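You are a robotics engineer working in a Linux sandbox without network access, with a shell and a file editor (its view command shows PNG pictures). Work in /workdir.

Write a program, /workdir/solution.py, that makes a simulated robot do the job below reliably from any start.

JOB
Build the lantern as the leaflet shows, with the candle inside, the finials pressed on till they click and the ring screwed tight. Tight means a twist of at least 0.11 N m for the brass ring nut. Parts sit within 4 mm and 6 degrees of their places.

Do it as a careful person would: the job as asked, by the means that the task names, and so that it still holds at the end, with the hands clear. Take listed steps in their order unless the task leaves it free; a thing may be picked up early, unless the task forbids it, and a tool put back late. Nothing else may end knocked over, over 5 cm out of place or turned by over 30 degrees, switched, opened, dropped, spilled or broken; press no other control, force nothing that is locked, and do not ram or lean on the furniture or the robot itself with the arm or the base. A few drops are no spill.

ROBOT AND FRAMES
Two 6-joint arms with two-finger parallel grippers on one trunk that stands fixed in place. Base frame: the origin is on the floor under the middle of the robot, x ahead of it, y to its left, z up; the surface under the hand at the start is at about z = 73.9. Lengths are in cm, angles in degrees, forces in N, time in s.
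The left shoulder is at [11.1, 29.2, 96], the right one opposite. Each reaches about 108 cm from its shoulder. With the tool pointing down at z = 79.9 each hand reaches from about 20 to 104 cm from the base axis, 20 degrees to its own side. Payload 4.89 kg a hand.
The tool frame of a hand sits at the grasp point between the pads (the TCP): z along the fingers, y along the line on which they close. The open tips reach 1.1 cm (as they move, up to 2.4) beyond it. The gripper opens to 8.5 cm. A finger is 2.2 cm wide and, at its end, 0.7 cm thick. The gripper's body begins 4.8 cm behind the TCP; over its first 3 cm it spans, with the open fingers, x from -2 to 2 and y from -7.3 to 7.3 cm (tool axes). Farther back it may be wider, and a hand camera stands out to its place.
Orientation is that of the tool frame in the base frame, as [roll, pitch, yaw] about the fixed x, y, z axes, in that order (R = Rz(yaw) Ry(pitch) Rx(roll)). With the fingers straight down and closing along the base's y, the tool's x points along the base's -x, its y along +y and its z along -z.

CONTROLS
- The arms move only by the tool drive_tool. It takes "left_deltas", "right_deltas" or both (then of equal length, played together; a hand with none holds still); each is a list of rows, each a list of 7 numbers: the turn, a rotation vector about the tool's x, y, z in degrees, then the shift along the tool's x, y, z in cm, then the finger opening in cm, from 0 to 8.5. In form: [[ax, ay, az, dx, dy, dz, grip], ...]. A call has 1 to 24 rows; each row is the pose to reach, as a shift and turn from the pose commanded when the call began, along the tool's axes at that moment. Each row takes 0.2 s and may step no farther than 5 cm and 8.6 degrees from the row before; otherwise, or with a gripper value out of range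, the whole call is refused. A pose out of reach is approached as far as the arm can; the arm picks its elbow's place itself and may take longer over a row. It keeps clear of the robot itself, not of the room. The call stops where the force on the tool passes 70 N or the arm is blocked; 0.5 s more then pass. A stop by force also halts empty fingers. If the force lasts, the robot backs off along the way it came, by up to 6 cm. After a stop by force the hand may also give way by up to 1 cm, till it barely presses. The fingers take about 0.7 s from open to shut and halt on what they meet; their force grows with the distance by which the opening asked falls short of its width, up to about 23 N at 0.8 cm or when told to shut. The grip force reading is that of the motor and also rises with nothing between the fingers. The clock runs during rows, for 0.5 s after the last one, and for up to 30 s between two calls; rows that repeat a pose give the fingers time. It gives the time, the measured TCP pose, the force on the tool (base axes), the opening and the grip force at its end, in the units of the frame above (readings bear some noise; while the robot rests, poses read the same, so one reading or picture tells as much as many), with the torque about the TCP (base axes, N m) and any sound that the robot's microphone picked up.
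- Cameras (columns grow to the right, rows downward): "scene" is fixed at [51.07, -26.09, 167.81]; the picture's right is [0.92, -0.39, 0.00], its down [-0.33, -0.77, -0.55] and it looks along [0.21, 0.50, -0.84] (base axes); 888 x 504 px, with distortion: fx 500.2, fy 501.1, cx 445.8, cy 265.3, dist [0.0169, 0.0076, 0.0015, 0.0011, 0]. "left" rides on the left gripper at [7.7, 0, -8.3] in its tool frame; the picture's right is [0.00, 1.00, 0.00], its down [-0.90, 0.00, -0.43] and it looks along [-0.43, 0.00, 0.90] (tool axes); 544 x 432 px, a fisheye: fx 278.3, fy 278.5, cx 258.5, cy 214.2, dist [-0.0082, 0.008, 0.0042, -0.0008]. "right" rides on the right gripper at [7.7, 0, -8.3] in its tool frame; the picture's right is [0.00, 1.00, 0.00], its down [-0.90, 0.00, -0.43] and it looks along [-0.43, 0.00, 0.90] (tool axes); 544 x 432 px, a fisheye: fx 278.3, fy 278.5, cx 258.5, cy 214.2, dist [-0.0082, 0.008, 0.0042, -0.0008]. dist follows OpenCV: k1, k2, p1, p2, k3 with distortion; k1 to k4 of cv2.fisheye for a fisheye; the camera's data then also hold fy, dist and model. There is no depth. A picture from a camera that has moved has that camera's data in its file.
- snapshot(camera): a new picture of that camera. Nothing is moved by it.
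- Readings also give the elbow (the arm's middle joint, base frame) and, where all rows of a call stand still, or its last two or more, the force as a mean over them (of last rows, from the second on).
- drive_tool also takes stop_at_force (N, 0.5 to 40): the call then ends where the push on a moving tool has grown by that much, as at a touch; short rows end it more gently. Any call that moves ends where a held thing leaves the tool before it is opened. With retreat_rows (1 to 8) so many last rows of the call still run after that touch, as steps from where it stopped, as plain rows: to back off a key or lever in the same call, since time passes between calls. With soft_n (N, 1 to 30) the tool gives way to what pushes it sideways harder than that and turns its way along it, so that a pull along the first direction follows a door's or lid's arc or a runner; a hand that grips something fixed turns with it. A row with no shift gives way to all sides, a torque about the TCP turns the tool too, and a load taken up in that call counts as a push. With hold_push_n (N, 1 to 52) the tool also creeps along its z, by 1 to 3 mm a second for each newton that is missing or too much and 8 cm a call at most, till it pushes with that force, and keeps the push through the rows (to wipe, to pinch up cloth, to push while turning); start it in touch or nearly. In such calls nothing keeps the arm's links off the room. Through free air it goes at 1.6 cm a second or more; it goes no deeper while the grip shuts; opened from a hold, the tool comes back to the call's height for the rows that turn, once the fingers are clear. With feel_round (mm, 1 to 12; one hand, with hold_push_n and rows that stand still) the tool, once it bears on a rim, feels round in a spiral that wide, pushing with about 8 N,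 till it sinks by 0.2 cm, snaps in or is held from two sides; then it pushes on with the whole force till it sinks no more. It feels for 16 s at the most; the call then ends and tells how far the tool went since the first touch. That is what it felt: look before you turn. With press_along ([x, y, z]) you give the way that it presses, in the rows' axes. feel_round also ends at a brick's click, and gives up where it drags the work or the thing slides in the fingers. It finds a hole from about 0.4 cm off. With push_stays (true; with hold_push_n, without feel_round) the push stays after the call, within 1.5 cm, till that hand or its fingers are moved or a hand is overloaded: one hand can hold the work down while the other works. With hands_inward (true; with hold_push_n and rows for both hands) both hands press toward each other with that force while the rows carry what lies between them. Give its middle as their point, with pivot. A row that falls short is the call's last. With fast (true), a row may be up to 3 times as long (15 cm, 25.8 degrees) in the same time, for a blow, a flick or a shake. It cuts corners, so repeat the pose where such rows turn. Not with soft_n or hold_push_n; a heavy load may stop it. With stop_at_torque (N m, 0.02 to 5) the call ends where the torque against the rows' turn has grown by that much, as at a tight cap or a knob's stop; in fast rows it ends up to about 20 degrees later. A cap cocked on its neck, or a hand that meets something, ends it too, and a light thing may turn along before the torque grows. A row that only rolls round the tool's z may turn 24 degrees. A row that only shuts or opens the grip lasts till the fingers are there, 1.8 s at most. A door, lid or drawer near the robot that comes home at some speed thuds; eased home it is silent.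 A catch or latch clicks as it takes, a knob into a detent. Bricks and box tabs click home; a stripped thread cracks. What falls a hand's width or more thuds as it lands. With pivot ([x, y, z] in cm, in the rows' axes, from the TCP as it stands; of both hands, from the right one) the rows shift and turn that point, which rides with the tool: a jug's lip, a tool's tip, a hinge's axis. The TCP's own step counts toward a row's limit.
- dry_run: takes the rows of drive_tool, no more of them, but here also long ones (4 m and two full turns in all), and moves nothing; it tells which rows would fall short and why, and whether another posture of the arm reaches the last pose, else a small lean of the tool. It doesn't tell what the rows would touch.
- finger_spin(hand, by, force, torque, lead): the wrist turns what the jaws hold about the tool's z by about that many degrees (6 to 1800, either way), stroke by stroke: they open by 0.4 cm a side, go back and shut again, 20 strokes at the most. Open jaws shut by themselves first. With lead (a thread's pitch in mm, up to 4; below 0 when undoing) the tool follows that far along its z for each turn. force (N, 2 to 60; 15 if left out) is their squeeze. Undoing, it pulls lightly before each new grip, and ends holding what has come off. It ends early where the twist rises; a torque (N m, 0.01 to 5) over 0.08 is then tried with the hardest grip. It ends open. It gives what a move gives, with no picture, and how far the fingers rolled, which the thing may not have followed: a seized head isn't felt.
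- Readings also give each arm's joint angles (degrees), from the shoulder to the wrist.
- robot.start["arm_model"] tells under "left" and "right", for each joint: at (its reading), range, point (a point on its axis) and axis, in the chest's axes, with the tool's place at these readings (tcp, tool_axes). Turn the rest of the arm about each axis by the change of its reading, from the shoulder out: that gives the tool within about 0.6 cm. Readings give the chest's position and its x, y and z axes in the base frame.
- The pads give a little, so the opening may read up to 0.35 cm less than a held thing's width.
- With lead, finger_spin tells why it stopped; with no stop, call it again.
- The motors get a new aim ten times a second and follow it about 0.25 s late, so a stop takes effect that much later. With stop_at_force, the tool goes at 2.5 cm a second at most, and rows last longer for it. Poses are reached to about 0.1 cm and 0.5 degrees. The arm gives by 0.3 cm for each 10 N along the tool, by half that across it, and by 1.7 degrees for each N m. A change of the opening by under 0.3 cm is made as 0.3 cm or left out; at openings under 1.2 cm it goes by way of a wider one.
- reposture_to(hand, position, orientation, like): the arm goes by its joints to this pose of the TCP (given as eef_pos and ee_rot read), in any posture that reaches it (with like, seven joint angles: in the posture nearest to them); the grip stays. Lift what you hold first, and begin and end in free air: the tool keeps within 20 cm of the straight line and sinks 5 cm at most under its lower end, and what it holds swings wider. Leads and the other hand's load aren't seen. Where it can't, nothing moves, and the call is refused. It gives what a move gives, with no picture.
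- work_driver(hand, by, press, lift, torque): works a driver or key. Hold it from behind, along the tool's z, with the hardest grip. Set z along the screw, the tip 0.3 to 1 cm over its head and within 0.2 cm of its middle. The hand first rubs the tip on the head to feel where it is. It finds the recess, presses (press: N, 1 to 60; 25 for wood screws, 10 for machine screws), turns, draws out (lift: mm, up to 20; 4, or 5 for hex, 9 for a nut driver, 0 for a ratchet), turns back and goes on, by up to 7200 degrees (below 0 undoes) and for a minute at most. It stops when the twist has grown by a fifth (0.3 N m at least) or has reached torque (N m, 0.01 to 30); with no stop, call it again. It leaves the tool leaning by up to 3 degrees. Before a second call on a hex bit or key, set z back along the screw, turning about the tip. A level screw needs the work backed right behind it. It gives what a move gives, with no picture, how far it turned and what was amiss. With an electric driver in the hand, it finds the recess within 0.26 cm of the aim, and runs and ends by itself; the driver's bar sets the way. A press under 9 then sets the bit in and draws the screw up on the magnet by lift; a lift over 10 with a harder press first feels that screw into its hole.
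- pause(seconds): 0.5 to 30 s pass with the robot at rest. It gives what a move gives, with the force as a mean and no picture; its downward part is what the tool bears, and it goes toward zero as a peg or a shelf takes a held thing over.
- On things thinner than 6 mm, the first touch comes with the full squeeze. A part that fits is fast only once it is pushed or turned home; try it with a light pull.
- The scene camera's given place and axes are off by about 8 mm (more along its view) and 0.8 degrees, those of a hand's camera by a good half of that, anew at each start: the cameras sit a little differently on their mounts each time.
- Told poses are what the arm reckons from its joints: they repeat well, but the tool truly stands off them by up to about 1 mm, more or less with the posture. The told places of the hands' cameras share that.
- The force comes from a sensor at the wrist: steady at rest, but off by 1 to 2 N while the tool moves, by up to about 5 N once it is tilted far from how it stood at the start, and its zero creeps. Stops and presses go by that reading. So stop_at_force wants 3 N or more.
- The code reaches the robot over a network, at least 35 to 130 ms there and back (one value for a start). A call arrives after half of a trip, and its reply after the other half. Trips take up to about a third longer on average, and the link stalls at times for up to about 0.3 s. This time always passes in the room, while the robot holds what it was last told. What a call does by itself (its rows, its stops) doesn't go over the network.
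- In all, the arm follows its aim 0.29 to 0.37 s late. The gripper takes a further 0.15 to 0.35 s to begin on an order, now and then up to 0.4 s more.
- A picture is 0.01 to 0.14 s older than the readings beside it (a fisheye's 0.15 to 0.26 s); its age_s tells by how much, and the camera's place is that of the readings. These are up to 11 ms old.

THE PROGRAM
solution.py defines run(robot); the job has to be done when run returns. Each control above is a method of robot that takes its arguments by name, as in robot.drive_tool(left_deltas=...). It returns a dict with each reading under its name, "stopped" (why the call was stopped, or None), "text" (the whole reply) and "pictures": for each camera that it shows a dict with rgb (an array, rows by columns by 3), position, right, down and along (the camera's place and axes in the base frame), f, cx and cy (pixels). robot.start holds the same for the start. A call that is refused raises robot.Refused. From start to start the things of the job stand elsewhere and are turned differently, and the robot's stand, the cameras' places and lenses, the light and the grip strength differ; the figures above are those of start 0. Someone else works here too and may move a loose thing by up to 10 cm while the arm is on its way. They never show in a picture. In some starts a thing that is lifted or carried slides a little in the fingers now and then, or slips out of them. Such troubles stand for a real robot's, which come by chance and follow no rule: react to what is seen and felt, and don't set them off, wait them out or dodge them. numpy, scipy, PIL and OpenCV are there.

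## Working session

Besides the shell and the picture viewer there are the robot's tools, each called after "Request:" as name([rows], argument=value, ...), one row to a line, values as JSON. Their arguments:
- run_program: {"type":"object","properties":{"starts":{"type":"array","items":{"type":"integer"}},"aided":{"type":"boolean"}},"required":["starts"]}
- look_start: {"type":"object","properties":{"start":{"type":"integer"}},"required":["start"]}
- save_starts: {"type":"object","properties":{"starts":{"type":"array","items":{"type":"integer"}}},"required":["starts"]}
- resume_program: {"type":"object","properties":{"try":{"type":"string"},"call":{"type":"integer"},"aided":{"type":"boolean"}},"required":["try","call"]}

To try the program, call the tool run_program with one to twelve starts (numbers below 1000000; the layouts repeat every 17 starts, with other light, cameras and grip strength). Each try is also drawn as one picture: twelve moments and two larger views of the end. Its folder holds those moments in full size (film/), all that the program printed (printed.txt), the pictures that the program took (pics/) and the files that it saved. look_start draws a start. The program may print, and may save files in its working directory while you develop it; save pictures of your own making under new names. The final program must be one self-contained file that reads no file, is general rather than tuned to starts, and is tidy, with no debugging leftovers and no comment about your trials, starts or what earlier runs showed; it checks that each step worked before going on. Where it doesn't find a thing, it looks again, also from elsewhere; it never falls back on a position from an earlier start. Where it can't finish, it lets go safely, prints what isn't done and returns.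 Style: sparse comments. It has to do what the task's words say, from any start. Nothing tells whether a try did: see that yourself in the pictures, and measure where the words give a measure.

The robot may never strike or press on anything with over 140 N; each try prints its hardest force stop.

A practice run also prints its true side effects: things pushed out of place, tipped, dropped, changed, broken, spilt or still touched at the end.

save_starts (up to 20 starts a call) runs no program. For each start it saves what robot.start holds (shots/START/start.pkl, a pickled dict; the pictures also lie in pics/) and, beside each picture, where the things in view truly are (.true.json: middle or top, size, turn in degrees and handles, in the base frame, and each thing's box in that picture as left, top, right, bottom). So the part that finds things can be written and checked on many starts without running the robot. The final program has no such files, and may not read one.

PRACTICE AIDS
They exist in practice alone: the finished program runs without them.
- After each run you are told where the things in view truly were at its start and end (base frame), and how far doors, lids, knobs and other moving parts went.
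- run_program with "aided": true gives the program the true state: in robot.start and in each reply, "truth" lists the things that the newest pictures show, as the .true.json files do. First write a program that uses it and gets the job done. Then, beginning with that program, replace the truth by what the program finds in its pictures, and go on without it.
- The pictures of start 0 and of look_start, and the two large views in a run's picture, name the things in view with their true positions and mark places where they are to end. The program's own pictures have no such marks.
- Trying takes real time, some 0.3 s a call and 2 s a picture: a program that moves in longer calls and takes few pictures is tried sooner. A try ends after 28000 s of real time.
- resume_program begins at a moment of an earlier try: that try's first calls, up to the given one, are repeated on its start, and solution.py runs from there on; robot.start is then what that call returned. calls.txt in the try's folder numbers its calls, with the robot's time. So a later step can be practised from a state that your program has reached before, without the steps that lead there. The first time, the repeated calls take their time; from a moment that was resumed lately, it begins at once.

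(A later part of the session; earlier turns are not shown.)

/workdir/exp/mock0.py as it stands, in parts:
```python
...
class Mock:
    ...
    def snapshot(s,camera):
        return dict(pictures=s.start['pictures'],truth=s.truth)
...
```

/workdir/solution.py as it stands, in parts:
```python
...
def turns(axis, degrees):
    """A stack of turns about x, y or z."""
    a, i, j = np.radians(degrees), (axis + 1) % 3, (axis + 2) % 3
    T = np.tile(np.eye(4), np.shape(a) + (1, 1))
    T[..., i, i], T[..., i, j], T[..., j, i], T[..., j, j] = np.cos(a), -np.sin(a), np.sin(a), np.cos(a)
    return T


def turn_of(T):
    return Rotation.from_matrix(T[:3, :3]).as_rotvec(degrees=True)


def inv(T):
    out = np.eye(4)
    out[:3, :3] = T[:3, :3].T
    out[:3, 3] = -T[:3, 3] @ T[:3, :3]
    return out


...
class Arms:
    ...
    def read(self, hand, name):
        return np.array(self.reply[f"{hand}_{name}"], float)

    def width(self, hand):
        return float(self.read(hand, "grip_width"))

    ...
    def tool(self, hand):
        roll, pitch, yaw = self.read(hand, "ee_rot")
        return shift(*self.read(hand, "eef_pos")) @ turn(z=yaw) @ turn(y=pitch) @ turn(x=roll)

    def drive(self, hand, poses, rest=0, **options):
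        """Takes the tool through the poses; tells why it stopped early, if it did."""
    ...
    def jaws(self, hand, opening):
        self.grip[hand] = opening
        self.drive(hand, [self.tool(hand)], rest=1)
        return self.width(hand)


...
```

```bash
cd /workdir && cat src/h_scout.py; cat exp/dev.py; cat exp/res.py; cat exp/mk.sh; cat exp/p.sh; cat exp/_res.py | head -c 1500
```

```text
# ---------------------------------------------------------------- finding things

class Lost(Failed):
    """A thing is not where it was."""


class Scout(Arms):
    """Moves the arms about and keeps track of what is on the table."""

    def __init__(self, robot):
        super().__init__(robot)
        self.mounts = collections.defaultdict(Mount)
        self.load, self.grooved = {}, set()
        self.bench = Bench(Table([self.view(*item) for item in robot.start["pictures"].items()], TABLE_HEIGHT), [])
        self.home, self.parked = {hand: self.home_of(hand) for hand in HANDS}, set()

    def home_of(self, hand):
        q = np.array([[pan, -12, 112, 100, 90, 0] for pan in range(-15, 50, 5)], float)
        return q[arm_boxes(hand, q)[0].clearance(self.bench.table.boxes() + self.bench.clutter(), 4.0).argmax()]

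    def view(self, camera, picture):
        if camera in HANDS:
            return View(picture, self.mounts[camera], self.tool(camera), self.width(camera))
        view = View(picture, self.mounts[camera])
        for hand in HANDS:
            body = self.body(hand)
            for pose, half, pad in zip(body.poses, body.halves, body.pads):
                view.blank(view.open_area, apply(pose, block(*half + pad)))
        return view

    def snap(self, hand):
        return self.view(hand, self.robot.snapshot(camera=hand)["pictures"][hand])

    def body(self, hand, pad=0.0):
        q = self.joints(hand)[None]
        boxes = arm_boxes(hand, q)[0] + self.carried(hand).at(tool_at(hand, q))
        return Boxes(boxes.poses[0], boxes.halves, boxes.pads + pad)

    def carried(self, hand):
        width = round(self.width(hand), 1)
        if hand in self.load:
            return fingers(width, width).boxes + self.load[hand].part.kind.shape.boxes.at(inv(self.load[hand].grip))
        return fingers(width, self.grip[hand]).boxes

    def space(self, hand):
        clutter = self.bench.clutter(*[move.part for move in self.load.values()])
        return Space(hand, self.bench.table, clutter + self.body(HANDS[hand == "left"], 1.0))

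    def travel(self, hand, q, rest=0):
        if np.isnan(q).any():
            raise Failed(f"the {hand} arm does not reach")
        self.parked.discard(hand)
        self.follow(hand, self.space(hand).route(self.joints(hand), q, self.carried(hand)), rest)

    def park(self, *hands):
        for hand in hands:
            if hand not in self.parked:
                self.travel(hand, self.home[hand])
                self.parked.add(hand)

    def go(self, hand, pose):
        self.park(HANDS[hand == "left"])
        self.travel(hand, joints_for(hand, pose), rest=1)

    def look(self, target, distance, earlier=(), hands=HANDS, novelty=3.0, upright=18.0):
        """A list with a view of the target, unlike the earlier ones, if a hand can take one."""
        sight = unit([-0.15, 0, 1])
        poses = aimed(LEANINGS, LENS + distance * sight, target)
        cost = (angle(poses[:, :3, :3] @ sight, -UP) / upright) ** 2
        for view in earlier:
            cost += novelty * (np.exp(-(gap(poses, view.tool)[1] / 45) ** 2)
                               + np.exp(-(angle(poses[:, 2, :3], view.tool[2, :3]) / 25) ** 2) / 2)
        for hand in sorted(set(hands) - set(self.load), key=lambda h: span(h, shift(*target)) + 12 * (h in self.parked)):
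            self.park(HANDS[hand == "left"])
            q = joints_for(hand, poses)
            for best in self.space(hand).best(q, cost + effort(q, self.joints(hand)) + strain(q), fingers(0, WIDE_OPEN).boxes):
                self.travel(hand, q[best], rest=1)
                if self.grip[hand] < WIDE_OPEN:
                    self.jaws(hand, WIDE_OPEN)
                return [self.snap(hand)]
        return []

    def circle(self, target, distance, count, **how):
        views = []
        for _ in range(count):
            views += self.look(target, distance, views, novelty=5, **how)
        return views

    def sweep(self, hand):
        """Views of the hand's side of the table."""
        table, views = self.bench.table, []
        for depth, side in ((14, -3), (36, -3), (36, -1), (14, -1), (14, 1), (36, 1), (36, 3), (14, 3)):
            place = table.pose @ shift(depth - table.half[0], 0.24 * side * table.half[1])
            if hand == min(HANDS, key=lambda h: span(h, place)):
                views += self.look(place[:3, 3], 40, views, [hand], novelty=2)
        return views

    def survey(self):
        """Finds the large things, and by them the table's height and how the cameras sit; then the rest."""
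        views = self.sweep("right") + self.sweep("left")
        for closer in (("left", "right"), ()):
            table = Table(views, TABLE_HEIGHT)
            chart, groups = Chart(views, table), []
            for kind in (LEAFLET, BASE, *RACKS, FRAME):
                for thing in chart.guesses(kind)[:1]:
                    chart.explain(thing)
                    groups.append([thing] + [Thing(RACKS[kind], thing.pose @ slot) for slot in kind.seats if kind in RACKS])
            marks = [group[0].pose for group in groups if group[0].kind in (BASE, FRAME, POST_RACK)] or [table.pose]
            for hand in closer:
                mark = min(marks, key=lambda pose: span(hand, pose))
                views += self.circle(mark[:3, 3] + 2 * UP, 28.5, 4, hands=[hand])
        things = calibrate(views, table, groups, [self.mounts[hand] for hand in HANDS])
        self.bench = Bench(Table(views, table.height), things)
        if BASE in self.bench.missing():
            raise Failed("the base is not in sight")
        self.search(views)

    def search(self, views, kinds=STEPS):
        """Takes stock from these views, and looks further while a thing of these kinds is missing."""
        def missing():
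            return [kind for kind in self.bench.missing() if kind in kinds]

        for widely in (False, True):
            if widely and missing():
                views = self.sweep("right") + self.sweep("left")
                track(self.bench, views)
            chart = find_resting(self.bench, views, 0.52)
            for kind in missing():
                places = [*Traces(views, self.bench.table, self.bench.things, kind).places(), *chart.blind_spots()[:4 * widely]]
                for place in places:
                    if kind in missing():
                        close = self.circle(place, 28, 5, upright=28)
                        find_resting(self.bench, close, 0.48)
                    if kind in missing():
                        find_fallen(self.bench, close, kind, 0.55)
        self.find_grooves(views)

    def find_grooves(self, views):
        for post in [post for post in self.bench.loose(POST) if post not in self.grooved]:
            for _ in range(4):
                signs = groove_signs(views, post, self.bench.near(post.centre, 15))
                if np.diff(np.sort(signs))[-1] > 5:
                    break
                views = views + self.circle(apply(post.pose, [0, 0, 11]), 24, 2, upright=35)
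            post.pose = post.pose @ QUARTERS[signs.argmax()]
            self.grooved.add(post)


def calibrate(views, table, groups, mounts):
    things = sum(groups, [])
    marks = [thing for thing in things if thing.kind is not LEAFLET]
    plays = [sliding(*group) for group in groups] + [Play([mount], [0.6] * 6, np.eye(4)) for mount in mounts]
    plays.append(Play(things + [table], [0, 0, 2, 0, 0, 0], np.eye(4)))
    fit(views, marks, plays, things, (16, 14, 12, 10, 8, 6, 4, 4), rough=True)
    for thing in things:
        if thing.kind is LEAFLET:
            fit(views, [thing], [sliding(thing)], things, (12, 8, 6, 4), rough=True)
        if thing.kind is BASE:
            turn_to_fit(views, [thing], things)
    fit(views, marks, plays, things, (3, 2, 2, 2))
    return things


def turn_to_fit(views, group, others):
    """Gives a group the quarter turn about its first thing that suits the views best."""
    quarter, merits = group[0].pose @ QUARTERS[1] @ inv(group[0].pose), []
    for count in range(8):
        if count < 4:
            merits.append(support([Edges(view, thing, others) for view in views for thing in group]))
        elif count - 4 == np.argmax(merits):
            return
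        for thing in group:
            thing.pose = quarter @ thing.pose


def track(bench, views):
    """Follows the lantern and the racks, and strikes out the parts that the views show to be gone."""
    for group in bench.groups():
        first, others = group[0], [thing for thing in bench.things if thing not in group]
        spot = Spot(views, first.centre, others)
        if spot.shows_gone(first):
            for guess in Chart(views, bench.table, others).guesses(first.kind)[:1]:
                for thing in group[::-1]:
                    thing.pose = guess.pose @ inv(first.pose) @ thing.pose
                fit(spot.views, [first], [sliding(*group)], bench.things, (12, 8, 6, 4), rough=True)
                turn_to_fit(spot.views, group, bench.things)
        if len(spot.views) > 1:
            fit(spot.views, group, [sliding(*group)], bench.things, (8, 6, 4, 3), rough=True)
            fit(spot.views, group, [sliding(*group)], bench.things, (3, 2))
    for thing in bench.loose(*STEPS):
        if Spot(views, thing.centre, [other for other in bench.things if other is not thing]).shows_gone(thing):
            bench.things.remove(thing)


def find_resting(bench, views, least):
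    """Enters the missing things that rest on the table or in their racks."""
    for kind in bench.missing():
        for slot in bench.free_slots(kind):
            thing = Thing(kind, slot)
            merit = Spot(views, thing.centre, bench.things).rate(thing, Play([thing], [0.2, 0.2, 0, 2, 2, 3], slot), (3, 2))
            if merit > 0.55 and kind in bench.missing():
                bench.things.append(thing)
    chart, tried = Chart(views, bench.table, bench.things), []
    while bench.missing() and (patches := [patch for patch in chart.patches() if patch[0] not in tried]):
        tried += [window for window, _ in patches]
        found = [Spot(views, middle + UP, bench.things).identify(chart, window, bench.missing()) for window, middle in patches]
        for merit, thing in sorted(found, key=lambda pair: -pair[0]):
            if thing and merit > least + 0.045 * thing.kind.shape.radius and thing.kind in bench.missing():
                bench.things.append(thing)
                chart.explain(thing)
    return chart


def find_fallen(bench, views, kind, least):
    """Enters a missing thing that lies on or leans against others."""
    traces, found = Traces(views, bench.table, bench.things, kind), [(least, None)]
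    for place in traces.places():
        spot = Spot(views, place, bench.near(place, 20))
        for thing in itertools.islice(traces.guesses(place), 10):
            found.append((spot.rate(thing, Play([thing], [1, 1, 1, 15, 15, 15])), thing))
    if thing := max(found, key=lambda pair: pair[0])[1]:
        bench.things.append(thing)


import pickle, time, traceback, sys
LOG=[];TRUTH={}
np.set_printoptions(precision=2,suppress=True,linewidth=200)
def _sh(T): return f'{T[:3,3]}{turn_of(T).round(1)}'
def _wrap(cls,name,after=None,before=None):
    old=getattr(cls,name)
    def new(s,*a,**k):
        c=before(s,*a,**k) if before else None
        r=old(s,*a,**k)
        if after: after(s,r,c,*a,**k)
        return r
    setattr(cls,name,new)
def _state(s): return dict(things=[(t.kind.name,t.pose.copy(),t in s.bench.built) for t in s.bench.things],table=(s.bench.table.pose.copy(),s.bench.table.half),mt={h:(m.pose.copy(),m.tint) for h,m in s.mounts.items()},load={h:(s.bench.things.index(m.part),m.grip) for h,m in s.load.items() if m.part in s.bench.things})
class _Robot:
    def __init__(s,r): s.r=r;s.n=0;s.start=r.start;s.Refused=r.Refused;s.truth=None
    def __getattr__(s,k):
        def f(**kw):
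            r=getattr(s.r,k)(**kw);s.n+=1
            if k=='snapshot':
                s.truth=r.get('truth')
                for t in s.truth or []: TRUTH[t['name'],round(t['centre'][0]/2),round(t['centre'][1]/2)]=t
            return r
        return f
def _snap(s,v,c,hand):
    tag=sys._getframe(2).f_code.co_name;p=dict(v.picture);p['rgb']=cv2.imencode('.png',p['rgb'])[1]
    LOG.append(dict(tag=tag,hand=hand,pic=p,T=v.tool,grip=v.opening,truth=s.robot.truth,call=s.robot.n,**_state(s)))
    if tag!='look': print(f'  #{len(LOG)-1}',end='')
_wrap(Scout,'snap',_snap)
def _drive(s,r,c,hand,poses,rest=0,**k):
    if k and (r or k.get('stop_at_force') not in(4,6)) or s.reply.get('heard'): print(f"   c{s.robot.n} {','.join(x[5:12]+str(v) for x,v in k.items())} {'STOP' if r else ''} d{s.tool(hand)[:3,3]-poses[-1][:3,3]} z{s.tool(hand)[2,3]:.2f} F{s.read(hand,'wrist_force').round(0)} M{s.read(hand,'torque')[2]} w{s.width(hand)} {s.reply.get('heard','')}")
_wrap(Arms,'drive',_drive)
_wrap(Builder,'pick',lambda s,r,c,m:r or print('  replan'),lambda s,m:print(f"\nMOVE t{s.reply['time_s']} c{s.robot.n} {m.part.kind.name} {m.hand} cost {m.cost:.1f} lean {angle((m.part.pose@m.twin@m.grip)[:3,2],-UP):.0f}/{angle((m.goal@m.grip)[:3,2],-UP):.0f} {m.part.centre.round()}->{m.goal[:3,3].round()} {'' if m.seats else 'relay'}"))
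_fit=fit;MER=[];FITS=[]
def fit(*a,**k): r=_fit(*a,**k);MER.append(np.round(r,2));FITS.append(a[1]);return r
_wrap(Builder,'check_place',lambda s,r,c,v,p:print('  place',p.centre-c[0],gap(p.pose,c[1])[1].round(1),MER[-1]),lambda s,v,p:(p.centre,p.pose))
_wrap(Builder,'check_grip',lambda s,r,c,v,h:print('  grip',_sh(shift(z=-1.8)@inv(s.load[h].grip)@c@shift(z=1.8)),MER[-1]),lambda s,v,h:s.load[h].grip)
_wrap(Builder,'check_seat',lambda s,r,c,v,g:print('  lantern',g.pose[:3,3]-c[0][:3,3],gap(g.pose,c[0])[1].round(1),max(MER[c[1]]),MER[-1].min()),lambda s,v,g:(g.pose,len(MER)))
def _aid(s,r,c):
    for p in s.bench.all(POST):
        x=[t for t in TRUTH.values() if t['name']=='grooved post' and norm(t['centre']-p.centre)<2]
        if x: p.pose=p.pose@QUARTERS[round(wrap(x[0]['yaw']-bearing(p.pose[:3,0]))/90)%4]
_seated=seated
def seated(v,p,o):
    r=_seated(v,p,o);q=FITS[-1][0].pose;print('  seated',r,MER[-1],q[:3,3]-p.pose[:3,3],gap(q,p.pose)[1].round(1));return r
_wrap(Scout,'search',lambda s,r,c,*a,**k:print('SEARCHED',s.reply['time_s'],len(LOG),'missing',[k.name for k in s.bench.missing()]))
_wrap(Bench,'rehearse',lambda s,r,c,site:print('site',site[:2,3].round(),round(r)))
_wrap(Spot,'rate',lambda s,r,c,t,*a:r>.45 and print('  rate',t.kind.name,t.centre.round(1),t.pose[:3,2],round(r,2)))
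_wrap(Spot,'identify',lambda s,r,c,*a:r[0]>.4 and len(LOG)>16 and print('  ident',r[1].kind.name,r[1].centre.round(1),r[1].pose[2,2].round(1),round(r[0],2)))
_run=run
def run(robot):
    if 'truth' in robot.start: pass
    try: _run(_Robot(robot))
    except Exception: traceback.print_exc(file=sys.stdout)
    print('END cpu',round(time.process_time()))
    pickle.dump(LOG,open('log.pkl','wb'));print(' '*3000)
import sys,pickle,base64
e=pickle.load(open(f'/workdir/runs/{sys.argv[1]}/log.pkl','rb'))[int(sys.argv[2])]
st={k:e[k] for k in('things','table','mt','hand')}
open('/workdir/exp/_res.py','w').write(f'''
import base64
ST=pickle.loads(base64.b64decode({base64.b64encode(pickle.dumps(st))!r}))
def _init(s,robot):
    robot.start=robot.pause(seconds=.5)
    Arms.__init__(s,robot);s.mounts=collections.defaultdict(Mount);s.load={{}};s.grooved=set()
    for h,(P,t) in ST['mt'].items(): s.mounts[h].pose,s.mounts[h].tint=P,t
    K={{k.name:k for k in (BASE,LEAFLET,*RACKS,*STEPS)}}
    t=Table.__new__(Table);t.pose,t.half=ST['table'];s.bench=Bench(t,[]);s.home={{h:s.home_of(h) for h in HANDS}};s.parked=set()
    th=s.bench.things=[Thing(K[n],P) for n,P,_ in ST['things']];s.bench.built=[a for a,x in zip(th,ST['things']) if x[2]]
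Scout.__init__=_init
def _sv(s):
    s.grooved=set(s.bench.things)
    if not s.bench.seats(ROOF): s.fastened=s.bench.all(FINIAL)
Scout.survey=_sv
if any(x[2] for x in ST['things']): Bench.best_site=lambda s:s.base.pose;Bench.next_clearing=lambda s,x:None
'''+(open(sys.argv[3]).read() if len(sys.argv)>3 else ''))
print('call',e['call'],e['tag'])
cd /workdir; (cat src/*.py; echo; echo "AID=${1:-0}"; cat exp/dev.py $2) > solution.py; python -c "import solution"
grep -v '^ *$' /workdir/runs/$1/printed.txt | sed 's/  */ /g; s/\[ /[/g; s/ \]/]/g; s/\. / /g; s/\.\]/]/g' | cut -c1-${2:-170}

import base64
ST=pickle.loads(base64.b64decode(b'gASVQBEAAAAAAAB9lCiMBnRoaW5nc5RdlCiMB2xlYWZsZXSUjBZudW1weS5fY29yZS5tdWx0aWFycmF5lIwMX3JlY29uc3RydWN0lJOUjAVudW1weZSMB25kYXJyYXmUk5RLAIWUQwFilIeUUpQoSwFLBEsEhpRoB4wFZHR5cGWUk5SMAmY4lImIh5RSlChLA4wBPJROTk5K/////0r/////SwB0lGKJQ4D5S1vq/unvP0yforM4wLI/xU6xWKQwGL77bCtHEf5XQEqforM4wLK/7ktb6v7p7z9tWerXa59pvohUqkvWwgJAKEfAIyz3Ib4KsJ4K+ptpPvT//////+8/HrNL5q+rUkAAAAAAAAAAAAAAAAAAAAAAAAAAAAAAAAAAAAAAAADwP5R0lGKJh5SMBGJhc2WUaAZoCUsAhZRoC4eUUpQoSwFLBEsEhpRoE4lDgOrDrKLF+O8/hXWk4NCApT/cPDiw1ZodvlFMoKU9OVJAinWk4NCApb/lw6yixfjvP5YZNRi5jDK+74c92sTSBUBqCDR2ZHYaPm570Z0b2DI+AAAAAAAA8D9dHrkHRqJSQAAAAAAAAAAAAAAAAAAAAAAAAAAAAAAAAAAAAAAAAPA/lHSUYomHlIwJcG9zdCByYWNrlGgGaAlLAIWUaAuHlFKUKEsBSwRLBIaUaBOJQ4BescbSmtXvv4su3RjMArq/8hEJP1mLP74SooOMrYBWQJwu3RjMAro/U7HG0prV779gPvWyULZqvsQ63vymiD5AZL0WkC5WI74U5IHdfPlqvvb//////+8/HkXqR3ulUkAAAAAAAAAAAAAAAAAAAAAAAAAAAAAAAAAAAAAAAADwP5R0lGKJh5SMBHBvc3SUaAZoCUsAhZRoC4eUUpQoSwFLBEsEhpRoE4lDgDgy9kRF9+8/QSY05VKhpz8iz6eldwUdvlnY4ek2E1FAPyY05VKhp78zMvZERffvPx6pcpS6/jG+T1LG+JJd979Go5JZGasZPsRsvtaKTzI+AAAAAAAA8D9s+ultrOhSQAAAAAAAAAAAAAAAAAAAAAAAAAAAAAAAAAAAAAAAAPA/lHSUYoiHlGgpaAZoCUsAhZRoC4eUUpQoSwFLBEsEhpRoE4lDgEyHAYrLU7E/cJHttDbt77/uGFZZCN0Uvqvfi0NHPVNAaZHttDbt7z9KhwGKy1OxP7Ld+a876zK+jPq2AxiC/b8TrP/PgDozPvhxhGAPYw++AAAAAAAA8D+rPuNtrOhSQAAAAAAAAAAAAAAAAAAAAAAAAAAAAAAAAAAAAAAAAPA/lHSUYoiHlGgpaAZoCUsAhZRoC4eUUpQoSwFLBEsEhpRoE4lDgBPcFvia7++/o9u+/CEwsL/CSc3ChegbvrRKbXehYFNAodu+/CEwsD8P3Bb4mu/vv1SpCAJC+DK+QAwghz7cG0BwLjCe5A0Xvi
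```

```bash
cd /workdir && ls runs | tail -8; sh exp/p.sh 022_start8 150 | grep -v '^  #' | head -90 | tail -62; grep -n "" runs/022_start8/calls.txt | sed -n '520,530p' | cut -c1-200
```

```text
018_start8
018_start9
019_start0
019_start8
019_start9
020_start8
021_start8
022_start8
 c94 push_n8,at_torq0.12 STOP d[0.01 -0.02 0] z97.69 F[-0 1 0] M-0.02 w0.56 
 c95 push_n8,at_torq0.12 STOP d[0.01 -0.01 0] z97.69 F[-0 1 0] M-0.02 w0.56 
 c96 push_n8,at_torq0.12 STOP d[0 -0.02 0] z97.69 F[-0 1 -1] M-0.02 w0.56 
 c97 push_n8,at_torq0.12 STOP d[-0.01 -0.01 -0.01] z97.68 F[-0 0 -0] M-0.04 w0.56 
 c98 push_n8,at_torq0.12 STOP d[0.01 -0.02 0] z97.68 F[0 1 0] M-0.02 w0.56 
 c99 push_n8,at_torq0.12 STOP d[0 -0.02 -0.01] z97.67 F[-0 0 -0] M-0.02 w0.56 
 c100 push_n8,at_torq0.12 STOP d[0 -0.05 0.02] z97.69 F[-0 1 -0] M-0.03 w0.56 
 c101 push_n8,at_torq0.12 STOP d[0.02 -0.01 0] z97.69 F[-0 1 0] M-0.02 w0.56 
 c102 push_n8,at_torq0.12 STOP d[0.02 -0.02 0] z97.69 F[-0 0 0] M-0.03 w0.56 
 c103 push_n8,at_torq0.12 STOP d[0.01 -0.01 0] z97.69 F[-0 0 -0] M-0.03 w0.56 
 c104 push_n8,at_torq0.12 STOP d[0 -0.01 0] z97.69 F[-0 1 -1] M-0.02 w0.56 
 c105 push_n8,at_torq0.12 STOP d[0.01 -0.02 -0.03] z97.66 F[-0 1 -0] M-0.03 w0.56 
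 c106 push_n8,at_torq0.12 STOP d[0.02 0 0] z97.66 F[-0 1 -0] M-0.02 w0.56 
 c107 push_n8,at_torq0.12 STOP d[0.01 -0.01 0] z97.66 F[-0 1 -1] M-0.02 w0.56 
 c108 push_n8,at_torq0.12 STOP d[0.02 -0.03 -0.01] z97.65 F[-0 1 0] M-0.01 w0.56 
 c109 push_n8,at_torq0.12 STOP d[0.03 -0.01 0.01] z97.66 F[-1 1 -0] M-0.02 w0.56 
 c110 push_n8,at_torq0.12 STOP d[0.02 -0.01 0] z97.66 F[-0 0 -0] M-0.02 w0.56 
 c111 push_n8,at_torq0.12 STOP d[0.03 -0.02 0] z97.66 F[-0 0 -1] M-0.01 w0.56 
 c112 push_n8,at_torq0.12 STOP d[0.02 -0.02 -0.02] z97.64 F[-0 0 -1] M-0.02 w0.56 
 c113 push_n8,at_torq0.12 STOP d[0.01 -0.03 0] z97.64 F[0 0 -0] M-0.02 w0.56 
 c114 push_n8,at_torq0.12 STOP d[0 -0.02 0] z97.64 F[0 0 -0] M-0.01 w0.56 
 c115 push_n8,at_torq0.12 STOP d[0.02 -0.03 0.01] z97.65 F[-1 0 -1] M-0.01 w0.56 
 c116 push_n8,at_torq0.12 STOP d[0.02 -0.03 0] z97.65 F[-0 0 -0] M-0.03 w0.56 
 c117 push_n8,at_torq0.12 STOP d[0.02 -0.02 0] z97.65 F[-0 0 -1] M-0.02 w0.56 
 c118 push_n8,at_torq0.12 STOP d[0.02 -0.01 0] z97.65 F[-0 0 0] M-0.02 w0.56 
 c119 push_n8,at_torq0.12 STOP d[0 -0.02 0] z97.65 F[-1 0 -0] M-0.02 w0.56 
 c120 push_n8,at_torq0.12 STOP d[0 -0.02 0] z97.65 F[-1 0 -0] M-0.02 w0.56 
 c121 push_n8,at_torq0.12 STOP d[0.01 -0.01 0] z97.65 F[-0 1 -1] M-0.02 w0.56 
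 c122 push_n8,at_torq0.12 STOP d[-0.03 -0.01 0.01] z97.66 F[-1 0 -0] M-0.01 w0.56 
 c123 push_n8,at_torq0.12 STOP d[0.02 -0.01 0] z97.66 F[-1 0 -0] M-0.02 w0.56 
 c124 push_n8,at_torq0.12 STOP d[0.01 -0.03 -0.01] z97.65 F[-0 1 -1] M-0.01 w0.56 
 c125 push_n8,at_torq0.12 STOP d[0.01 -0.01 0] z97.65 F[-2 1 -0] M-0.03 w0.56 
 c126 push_n8,at_torq0.12 STOP d[0.03 -0.01 0.01] z97.66 F[-0 0 0] M-0.02 w0.56 
 c127 push_n8,at_torq0.12 STOP d[0.01 -0.01 0] z97.66 F[-0 0 0] M-0.04 w0.56 
 c128 push_n8,at_torq0.12 STOP d[0.01 -0.02 0] z97.66 F[-0 0 -1] M-0.01 w0.56 
 c129 push_n8,at_torq0.12 STOP d[0.03 -0.04 -0.03] z97.63 F[-1 -0 -1] M-0.02 w0.56 
 c130 push_n8,at_torq0.12 STOP d[0.02 -0.02 0] z97.63 F[-0 0 0] M-0.02 w0.56 
 c131 push_n8,at_torq0.12 STOP d[-0.01 -0.03 0] z97.63 F[0 1 -0] M-0.03 w0.56 
 c132 push_n8,at_torq0.12 STOP d[0 -0.03 0.01] z97.64 F[-1 1 0] M-0.03 w0.56 
 c133 push_n8,at_torq0.12 STOP d[0 -0.02 0] z97.64 F[-1 0 -0] M-0.02 w0.56 
 c134 push_n8,at_torq0.12 STOP d[0.01 -0.03 0] z97.64 F[-1 1 -1] M-0.02 w0.56 
 c135 push_n8,at_torq0.12 STOP d[0 -0.01 -0.01] z97.63 F[-1 1 0] M0.02 w0.56 
 c136 push_n8,at_torq0.12 STOP d[0 0 -0.01] z97.62 F[-1 1 -1] M-0.01 w0.56 
 c137 push_n8,at_torq0.12 STOP d[-0.01 -0.02 0] z97.62 F[-1 1 -0] M-0.01 w0.56 
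 c138 push_n8,at_torq0.12 STOP d[0.01 -0.02 0] z97.62 F[-1 1 -0] M-0.01 w0.56 
 c139 push_n8,at_torq0.12 STOP d[0 -0.04 0.02] z97.64 F[-0 0 0] M0.03 w0.56 
 c144 push_n8,at_torq0.12 STOP d[-0.04 -0.05 -0.06] z97.62 F[0 1 0] M0.14 w0.56 
 c145 push_n8,at_torq0.12 STOP d[0 0 0] z97.62 F[-0 1 0] M0.16 w0.59 
 c146 push_n8,at_torq0.12 STOP d[-0.01 0 -0.04] z97.58 F[-0 -0 -0] M0.04 w0.56 
 c147 push_n8,at_torq0.12 STOP d[0.02 -0.01 0] z97.58 F[-1 -0 0] M0.09 w0.56 
 c148 push_n8,at_torq0.12 STOP d[-0.01 -0.01 0] z97.58 F[0 0 0] M0.11 w0.56 
 c149 push_n8,at_torq0.12 STOP d[0 0 0] z97.58 F[0 -0 1] M0.13 w0.56 
 c150 push_n8,at_torq0.12 STOP d[0.01 0 0] z97.58 F[-0 0 0] M0.15 w0.56 
 c151 push_n8,at_torq0.12 STOP d[0 -0.01 0] z97.58 F[0 1 -0] M0.17 w0.59 
 c152 push_n8,at_torq0.12 STOP d[0 0 0] z97.58 F[-0 1 0] M0.21 w0.59 
 c153 push_n8,at_torq0.12 STOP d[0.01 0 0] z97.58 F[0 0 -1] M0.21 w0.59 
 c154 push_n8,at_torq0.12 STOP d[0 -0.02 -0.01] z97.57 F[1 -0 -0] M0.21 w0.59 
 c155 push_n8,at_torq0.12 STOP d[-0.03 -0.01 -0.02] z97.55 F[0 1 -0] M0.21 w0.59 
 c156 push_n8,at_torq0.12 STOP d[-0.01 0 -0.01] z97.54 F[1 0 -1] M0.22 w0.59 
 c157 push_n12 d[0.04 -0.03 -0.01] z97.53 F[-0 -0 12] M0.44 w0.65 
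 #3 seated True [0.52] [0.02 -0.03 -0.02] 0.6
END cpu 2
520:520 1042.3 s drive_tool
521:521 1043.5 s drive_tool
522:522 1044.6 s drive_tool
523:523 1045.7 s drive_tool
524:524 1046.8 s drive_tool
525:525 1047.9 s drive_tool
526:526 1049.0 s drive_tool
527:527 1050.1 s drive_tool
528:528 1051.2 s drive_tool
529:529 1052.2 s drive_tool
530:530 1053.3 s drive_tool
```

```bash
cd /workdir && sh exp/p.sh 022_start8 150 | head -34; sed -n '500,520p' runs/022_start8/calls.txt | tr '\n' ';'
```

```text
MOVE t834.4 c1 ring nut left cost 10.1 lean 45/56 [69 36 75]->[68 -19 76] relay
 #0 place [-0.03 -0.14 -0] 0.7 [0.7]
 c13 at_forc4 STOP d[0.03 0 1.52] z76.82 F[-0 1 2] M-0.11 w2.28 
MOVE t870.6 c15 ring nut left cost 3.5 lean 0/0 [68 -19 77]->[73 3 94] 
 #1 place [0.05 0.2 0] 2.2 [0.79]
 #2 grip [-0.01 0.01 -0.3][-0 -0.1 -0] [0.78]
 lantern [-0.01 0.07 -0] 0.1 0.91 0.91
 c27 push_n8,at_torq0.12 d[0.01 0.05 -0.05] z98.30 F[-1 0 7] M0.03 w0.56 
 c32 push_n8,at_torq0.12 d[0.09 -0.01 -0.06] z98.17 F[-2 1 7] M0.02 w0.56 
 c37 push_n8,at_torq0.12 d[0 -0.06 -0.05] z98.10 F[-2 -1 7] M0.03 w0.56 
 c42 push_n8,at_torq0.12 d[0.03 0.08 -0.04] z98.10 F[-2 1 6] M0.04 w0.56 
 c47 push_n8,at_torq0.12 d[-0.01 -0.08 -0.04] z98.03 F[-2 -0 8] M0.03 w0.56 
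 c52 push_n8,at_torq0.12 d[0.02 -0.02 -0.06] z97.95 F[-1 1 9] M0.02 w0.56 
 c57 push_n8,at_torq0.12 d[0.03 -0.05 -0.05] z97.87 F[-2 -1 8] M0.03 w0.56 
 c62 push_n8,at_torq0.12 d[0.01 0.1 -0.04] z97.87 F[-1 1 7] M0.02 w0.56 
 c67 push_n8,at_torq0.12 d[-0.02 -0.01 -0.07] z97.81 F[-1 0 8] M0.02 w0.56 
 c72 push_n8,at_torq0.12 d[0.01 -0.15 -0.04] z97.75 F[-2 -1 7] M0.02 w0.56 
 c77 push_n8,at_torq0.12 d[0.06 -0.01 -0.07] z97.68 F[-1 -0 6] M0.03 w0.56 
 c82 push_n8,at_torq0.12 STOP d[0.02 0.03 -0.04] z97.69 F[-1 1 0] M-0.05 w0.56 
 c83 push_n8,at_torq0.12 STOP d[-0.01 -0.02 -0.01] z97.68 F[-1 1 1] M-0.04 w0.56 
 c88 push_n8,at_torq0.12 STOP d[-0.01 0 -0.02] z97.68 F[-1 1 0] M-0.04 w0.56 
 c89 push_n8,at_torq0.12 STOP d[-0.01 -0.01 0] z97.68 F[-1 0 -0] M-0.01 w0.56 
 c90 push_n8,at_torq0.12 STOP d[0.01 0 0] z97.68 F[-0 1 -1] M-0.02 w0.56 
 c91 push_n8,at_torq0.12 STOP d[0.02 -0.01 0] z97.68 F[-0 1 0] M-0.02 w0.56 
 c92 push_n8,at_torq0.12 STOP d[0 -0.01 -0.01] z97.67 F[-1 1 -0] M-0.02 w0.56 
 c93 push_n8,at_torq0.12 STOP d[0.04 -0.02 0.02] z97.69 F[-0 1 0] M-0.02 w0.56 
 c94 push_n8,at_torq0.12 STOP d[0.01 -0.02 0] z97.69 F[-0 1 0] M-0.02 w0.56 
 c95 push_n8,at_torq0.12 STOP d[0.01 -0.01 0] z97.69 F[-0 1 0] M-0.02 w0.56 
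 c96 push_n8,at_torq0.12 STOP d[0 -0.02 0] z97.69 F[-0 1 -1] M-0.02 w0.56 
 c97 push_n8,at_torq0.12 STOP d[-0.01 -0.01 -0.01] z97.68 F[-0 0 -0] M-0.04 w0.56 
 c98 push_n8,at_torq0.12 STOP d[0.01 -0.02 0] z97.68 F[0 1 0] M-0.02 w0.56 
 c99 push_n8,at_torq0.12 STOP d[0 -0.02 -0.01] z97.67 F[-0 0 -0] M-0.02 w0.56 
 c100 push_n8,at_torq0.12 STOP d[0 -0.05 0.02] z97.69 F[-0 1 -0] M-0.03 w0.56 
 c101 push_n8,at_torq0.12 STOP d[0.02 -0.01 0] z97.69 F[-0 1 0] M-0.02 w0.56 
500 1007.9 s drive_tool;501 1009.7 s drive_tool;502 1013.6 s drive_tool;503 1015.7 s drive_tool;504 1018.4 s drive_tool;505 1019.3 s drive_tool;506 1021.4 s drive_tool;507 1025.6 s drive_tool;508 1026.7 s drive_tool;509 1028.4 s drive_tool;510 1030.9 s drive_tool;511 1031.8 s drive_tool;512 1033.7 s drive_tool;513 1034.7 s drive_tool;514 1035.8 s drive_tool;515 1036.8 s drive_tool;516 1038.0 s drive_tool;517 1039.0 s drive_tool;518 1040.2 s drive_tool;519 1041.2 s drive_tool;520 1042.3 s drive_tool;
```

```bash
cd /workdir && cat > exp/x1.py <<'EOF'
def run(robot):
    a=Arms(robot); h='left'; a.grip[h]=0
    s=a.tool(h)
    def rep(t): print(t, f"roll {turn_of(inv(s)@a.tool(h))[2]:.1f} z {a.tool(h)[2,3]:.2f} F{a.read(h,'wrist_force')} M{a.read(h,'torque')} w{a.width(h)} g{a.read(h,'grip_force')}", a.reply.get('heard',''))
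    def roll(d,step,**k):
        st=np.linspace(0,d,2+int(abs(d)/step)); return a.drive(h,a.tool(h)@turns(2,np.r_[st[1]/3,st[1:]]),**k)
    rep('start')
    print(roll(175,8,hold_push_n=12,stop_at_torque=0.07)); rep('stop'); print(a.reply['text'][:600])
    a.drive(h,[a.tool(h)],rest=4,hold_push_n=20); rep('push')
    for i in range(16):
        roll(2,1,rest=2,hold_push_n=20); rep(i)
EOF
sh exp/mk.sh 0 exp/x1.py; sed -i 's/^_wrap(Arms,.drive.,_drive)/#/' solution.py
```

```text
(no output)
```

Request:
resume_program(try="022_start8", call=506)

```text
start 8: the program ran to its end; ended at 1059 s after 18 calls; force stops 0; side effects: la ring is still touched; picture: runs/023_start8/film.png
truly, at the start (base frame, cm): lantern base middle [76.7, 6.0, 75.7], turned -67.0 degrees; grooved post middle [90.9, 38.8, 82.2], turned -96.0 degrees; lantern panel middle [87.5, -17.3, 80.6], turned -11.0 degrees; grooved post middle [90.3, 33.3, 82.2], turned 84.0 degrees; lantern panel middle [86.6, -21.8, 80.6], turned -11.0 degrees; grooved post middle [89.7, 27.7, 82.2], turned -6.0 degrees; lantern panel middle [85.7, -26.3, 80.6], turned -11.0 degrees; grooved post middle [89.2, 22.1, 82.2], turned 174.0 degrees; lantern panel middle [84.9, -30.8, 80.6], turned -11.0 degrees; battery candle middle [63.7, 21.6, 77.3], turned 60.0 degrees; top frame middle [73.6, -12.9, 75.0], turned 88.0 degrees; lantern roof middle [72.6, -34.7, 77.6], turned 69.0 degrees; pointed finial middle [64.1, 30.2, 75.4], turned 162.0 degrees; pointed finial middle [76.1, 29.3, 75.4], turned 16.0 degrees; pointed finial middle [76.7, 38.2, 75.4], turned 45.0 degrees; pointed finial middle [91.1, 6.2, 75.4], turned -62.0 degrees
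truly, at the end (base frame, cm): lantern base middle [72.9, 2.7, 75.7], turned -2.0 degrees; grooved post middle [68.2, -1.4, 82.9], turned -3.0 degrees; lantern panel middle [73.2, 7.1, 82.5], turned 176.0 degrees; grooved post middle [77.0, -2.0, 82.9], turned 87.0 degrees; lantern panel middle [68.5, 3.0, 82.5], turned -94.0 degrees; grooved post middle [77.6, 6.8, 82.9], turned 177.0 degrees; lantern panel middle [72.6, -1.7, 82.4], turned -4.0 degrees; grooved post middle [68.8, 7.4, 82.9], turned -94.0 degrees; lantern panel middle [77.3, 2.5, 82.5], turned -94.0 degrees; top frame middle [72.9, 2.7, 88.7], turned -6.0 degrees; lantern roof middle [72.9, 2.7, 91.4], turned 81.0 degrees; pointed finial middle [77.7, 6.7, 90.5], turned 171.0 degrees; pointed finial middle [69.0, 7.5, 90.5], turned -172.0 degrees; pointed finial middle [76.9, -2.1, 90.5], turned -158.0 degrees; pointed finial middle [68.1, -1.3, 90.5], turned 34.0 degrees; brass ring nut middle [72.9, 2.7, 95.7], turned 81.0 degrees
start roll 0.0 z 97.73 F[-0.3  0.9 -0.4] M[-0.15 -0.05  0.01] w0.56 g37.2 
stopped in row 23 (left hand): the torque grew by the amount asked; the commanded pose is now the measured one
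stop roll 164.7 z 97.72 F[-0.7  0.6  0.9] M[-0.07 -0.09 -0.16] w0.56 g37.2 
time_s: 1026.6
left_eef_pos: [72.85, 2.79, 97.72]
left_ee_rot: [179.9, 0.0, 103.2]
left_wrist_force: [-0.7, 0.6, 0.9]
left_torque: [-0.07, -0.09, -0.16]
left_grip_width: 0.56
left_grip_force: 37.2
left_joint angles: [20.4, 40.5, 0.0, 58.9, 99.5, 90.0, -56.3]
left_elbow: [31.6, 31.69, 128.29]
right_eef_pos: [47.86, -39.34, 106.58]
right_ee_rot: [179.9, 0.2, 164.9]
right_wrist_force: [0.0, -1.8, -1.2]
right_torque: [0.26, 0.01, 0.0]
right_grip_width: 4.4
right_grip_force: 0.1
right_joint angles: [-15.0, -12.1, 0.0, 112.1, 100.1, 89.9, 0.0]
right_elbow: [-2.41, -38.99, 137.59]
left joints allow a
push roll 164.6 z 97.67 F[-2.1  1.7 20.2] M[ 0.01  0.1  -0.17] w0.56 g37.3 
0 roll 166.0 z 97.66 F[-2.9  1.8 20.2] M[-0.05  0.02  0.12] w0.56 g37.3 
1 roll 168.0 z 97.66 F[-2.4  1.5 20.4] M[0.02 0.23 0.14] w0.56 g37.2 
2 roll 170.0 z 97.66 F[-0.2  1.1 19.9] M[0.01 0.22 0.15] w0.56 g37.1 
3 roll 172.0 z 97.66 F[-1.8  0.7 20.2] M[0.05 0.22 0.16] w0.56 g37.1 
4 roll 173.8 z 97.65 F[-0.9  0.  19.7] M[0.05 0.06 0.19] w0.56 g37.1 
5 roll 175.8 z 97.65 F[-2.1  1.4 20.6] M[-0.01  0.04  0.17] w0.56 g37.8 
6 roll 177.8 z 97.65 F[-1.   0.9 19.4] M[0.04 0.05 0.18] w0.56 g37.1 
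7 roll 179.7 z 97.65 F[-2.6  1.6 19.9] M[-0.01  0.02  0.18] w0.56 g36.8 
8 roll -178.4 z 97.66 F[-1.2  0.2 21. ] M[0.04 0.1  0.3 ] w0.56 g37.6 
9 roll -176.4 z 97.67 F[-0.5  0.2 20. ] M[0.04 0.05 0.33] w0.56 g37.4 
10 roll -174.7 z 97.67 F[-0.8  0.5 19.8] M[-0.02  0.09  0.44] w0.59 g37.9 
11 roll -173.2 z 97.67 F[-1.   0.7 19.8] M[-0.02  0.    0.73] w0.59 g37.2 
12 roll -171.3 z 97.65 F[-0.8 -0.2 19.5] M[-0.04  0.17  0.8 ] w0.65 g38.1 
13 roll -169.3 z 97.63 F[-0.4  0.6 19.9] M[-0.05  0.18  0.83] w0.71 g39.2 
14 roll -167.4 z 97.62 F[-1.4 -0.1 20. ] M[-0.12  0.1   0.84] w0.8 g39.0 
15 roll -165.1 z 97.60 F[-0.6  0.3 19.8] M[-0.07  0.07  0.84] w0.88 g38.4
```

```bash
cd /workdir && cat > exp/x1.py <<'EOF'
def run(robot):
    a=Arms(robot); h='left'; a.grip[h]=0
    s=a.tool(h)
    def rep(t):
        tr={x['name']:x for x in robot.snapshot(camera='left')['truth']}
        print(t, f"roll {turn_of(inv(s)@a.tool(h))[2]%360:.1f} F{a.read(h,'wrist_force')[2]} M{a.read(h,'torque')[2]} w{a.width(h)}", a.reply.get('heard',''),[tr[n]['yaw'] for n in ('lantern base','top frame','lantern roof','brass ring nut') if n in tr], tr.get('brass ring nut',{}).get('centre'))
        return tr
    def roll(d,step,**k):
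        st=np.linspace(0,d,2+int(abs(d)/step)); return a.drive(h,a.tool(h)@turns(2,np.r_[st[1]/3,st[1:]]),**k)
    print(rep('start').get('brass ring nut'))
    roll(130,8,hold_push_n=8); rep('130')
    for i in range(30):
        roll(3 if i<8 else 2,1,rest=2,hold_push_n=12); rep(i)
        if a.read(h,'torque')[2]>0.3: break
    for i in range(5):
        roll(-2,1,rest=2,hold_push_n=3); rep(-i)
    a.jaws(h,4);rep('open')
EOF
sh exp/mk.sh 0 exp/x1.py; sed -i 's/^_wrap(Arms,.drive.,_drive)/#/' solution.py
```

```text
(no output)
```

Request:
resume_program(try="022_start8", call=506, aided=true)

```text
start 8: the program ran to its end; ended at 1086 s after 63 calls; force stops 0; side effects: none; picture: runs/024_start8/film.png
truly, at the start (base frame, cm): lantern base middle [76.7, 6.0, 75.7], turned -67.0 degrees; grooved post middle [90.9, 38.8, 82.2], turned -96.0 degrees; lantern panel middle [87.5, -17.3, 80.6], turned -11.0 degrees; grooved post middle [90.3, 33.3, 82.2], turned 84.0 degrees; lantern panel middle [86.6, -21.8, 80.6], turned -11.0 degrees; grooved post middle [89.7, 27.7, 82.2], turned -6.0 degrees; lantern panel middle [85.7, -26.3, 80.6], turned -11.0 degrees; grooved post middle [89.2, 22.1, 82.2], turned 174.0 degrees; lantern panel middle [84.9, -30.8, 80.6], turned -11.0 degrees; battery candle middle [63.7, 21.6, 77.3], turned 60.0 degrees; top frame middle [73.6, -12.9, 75.0], turned 88.0 degrees; lantern roof middle [72.6, -34.7, 77.6], turned 69.0 degrees; pointed finial middle [64.1, 30.2, 75.4], turned 162.0 degrees; pointed finial middle [76.1, 29.3, 75.4], turned 16.0 degrees; pointed finial middle [76.7, 38.2, 75.4], turned 45.0 degrees; pointed finial middle [91.1, 6.2, 75.4], turned -62.0 degrees
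truly, at the end (base frame, cm): lantern base middle [72.9, 2.7, 75.7], turned -2.0 degrees; grooved post middle [68.3, -1.5, 82.8], turned -2.0 degrees; lantern panel middle [73.2, 7.1, 82.4], turned 178.0 degrees; grooved post middle [77.1, -1.9, 82.8], turned 88.0 degrees; lantern panel middle [68.4, 2.9, 82.4], turned -92.0 degrees; grooved post middle [77.5, 7.0, 82.8], turned 178.0 degrees; lantern panel middle [72.7, -1.7, 82.4], turned -3.0 degrees; grooved post middle [68.7, 7.3, 82.8], turned -93.0 degrees; lantern panel middle [77.3, 2.5, 82.4], turned -92.0 degrees; top frame middle [72.9, 2.8, 88.6], turned -3.0 degrees; lantern roof middle [72.9, 2.8, 91.4], turned 89.0 degrees; pointed finial middle [77.5, 7.0, 90.5], turned 172.0 degrees; pointed finial middle [68.7, 7.3, 90.5], turned -171.0 degrees; pointed finial middle [77.1, -1.9, 90.5], turned -157.0 degrees; pointed finial middle [68.3, -1.5, 90.5], turned 34.0 degrees; brass ring nut middle [72.9, 2.8, 95.7], turned 89.0 degrees
 95.7]
{'name': 'brass ring nut', 'centre': [72.8, 2.8, 95.7], 'size': [3.5, 2.2, 4.7], 'yaw': -92.0, 'tilt': 0, 'foot_top_z': [93.4, 98.1]}
130 roll 130.4 F7.5 M0.03 w0.56  [-2.0, -2.0, 86.0, 138.0] [72.8, 2.8, 95.7]
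0 roll 133.3 F12.9 M0.01 w0.56  [-2.0, -2.0, 86.0, 135.0] [72.9, 2.8, 95.7]
1 roll 136.3 F13.4 M0.02 w0.56  [-2.0, -2.0, 86.0, 132.0] [72.9, 2.8, 95.7]
2 roll 139.2 F10.8 M0.02 w0.56  [-2.0, -2.0, 86.0, 129.0] [72.9, 2.8, 95.7]
3 roll 142.1 F12.8 M0.02 w0.56  [-2.0, -2.0, 86.0, 126.0] [72.9, 2.8, 95.7]
4 roll 145.1 F10.9 M0.02 w0.56  [-2.0, -2.0, 86.0, 123.0] [72.9, 2.7, 95.7]
5 roll 148.1 F10.7 M0.02 w0.56  [-2.0, -2.0, 86.0, 120.0] [72.9, 2.7, 95.7]
6 roll 151.0 F12.2 M0.02 w0.56  [-2.0, -3.0, 86.0, 117.0] [72.9, 2.7, 95.7]
7 roll 154.2 F11.2 M0.03 w0.56  [-2.0, -3.0, 86.0, 114.0] [72.9, 2.7, 95.7]
8 roll 156.2 F11.5 M0.04 w0.56  [-2.0, -3.0, 86.0, 112.0] [72.9, 2.7, 95.7]
9 roll 158.0 F12.6 M0.05 w0.56  [-2.0, -3.0, 86.0, 110.0] [72.9, 2.7, 95.7]
10 roll 160.1 F12.6 M0.06 w0.56  [-2.0, -3.0, 86.0, 108.0] [72.9, 2.7, 95.7]
11 roll 162.0 F12.2 M0.08 w0.56  [-2.0, -3.0, 85.0, 106.0] [72.9, 2.7, 95.7]
12 roll 164.2 F12.2 M0.09 w0.56  [-2.0, -3.0, 85.0, 104.0] [72.9, 2.7, 95.7]
13 roll 166.0 F12.3 M0.1 w0.56  [-2.0, -3.0, 85.0, 102.0] [72.9, 2.7, 95.7]
14 roll 168.1 F10.6 M0.13 w0.56  [-2.0, -3.0, 85.0, 100.0] [72.9, 2.7, 95.7]
15 roll 169.8 F13.0 M0.13 w0.56  [-2.0, -3.0, 85.0, 98.0] [72.9, 2.7, 95.7]
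16 roll 172.2 F12.0 M0.15 w0.56  [-2.0, -3.0, 85.0, 96.0] [72.9, 2.7, 95.7]
17 roll 174.0 F12.4 M0.14 w0.56  [-2.0, -3.0, 85.0, 94.0] [72.9, 2.7, 95.7]
18 roll 175.9 F12.3 M0.15 w0.56  [-2.0, -3.0, 85.0, 92.0] [72.9, 2.7, 95.7]
19 roll 177.7 F12.7 M0.17 w0.56  [-2.0, -4.0, 84.0, 90.0] [72.9, 2.7, 95.7]
20 roll 179.8 F10.4 M0.17 w0.56  [-2.0, -4.0, 84.0, 88.0] [72.9, 2.7, 95.7]
21 roll 181.8 F12.5 M0.19 w0.56  [-2.0, -4.0, 84.0, 86.0] [72.9, 2.7, 95.7]
22 roll 183.8 F11.9 M0.19 w0.56  [-2.0, -4.0, 84.0, 84.0] [72.9, 2.7, 95.7]
23 roll 185.4 F12.3 M0.34 w0.56  [-2.0, -5.0, 83.0, 83.0] [72.9, 2.7, 95.7]
0 roll 184.5 F2.9 M0.09 w0.56  [-2.0, -4.0, 83.0, 84.0] [72.9, 2.7, 95.7]
-1 roll 182.6 F3.9 M-0.07 w0.56  [-2.0, -3.0, 85.0, 85.0] [72.9, 2.7, 95.7]
-2 roll 180.4 F2.1 M-0.07 w0.56  [-2.0, -3.0, 87.0, 87.0] [72.9, 2.7, 95.7]
-3 roll 178.6 F2.6 M-0.08 w0.56  [-2.0, -3.0, 89.0, 89.0] [72.8, 2.7, 95.7]
-4 roll 176.6 F3.6 M-0.13 w0.56  [-2.0, -1.0, 91.0, 91.0] [72.8, 2.7, 95.7]
open roll 176.7 F-0.8 M0.0 w4.0  [-2.0, -3.0, 89.0, 89.0] [72.9, 2.8, 95.7]
```

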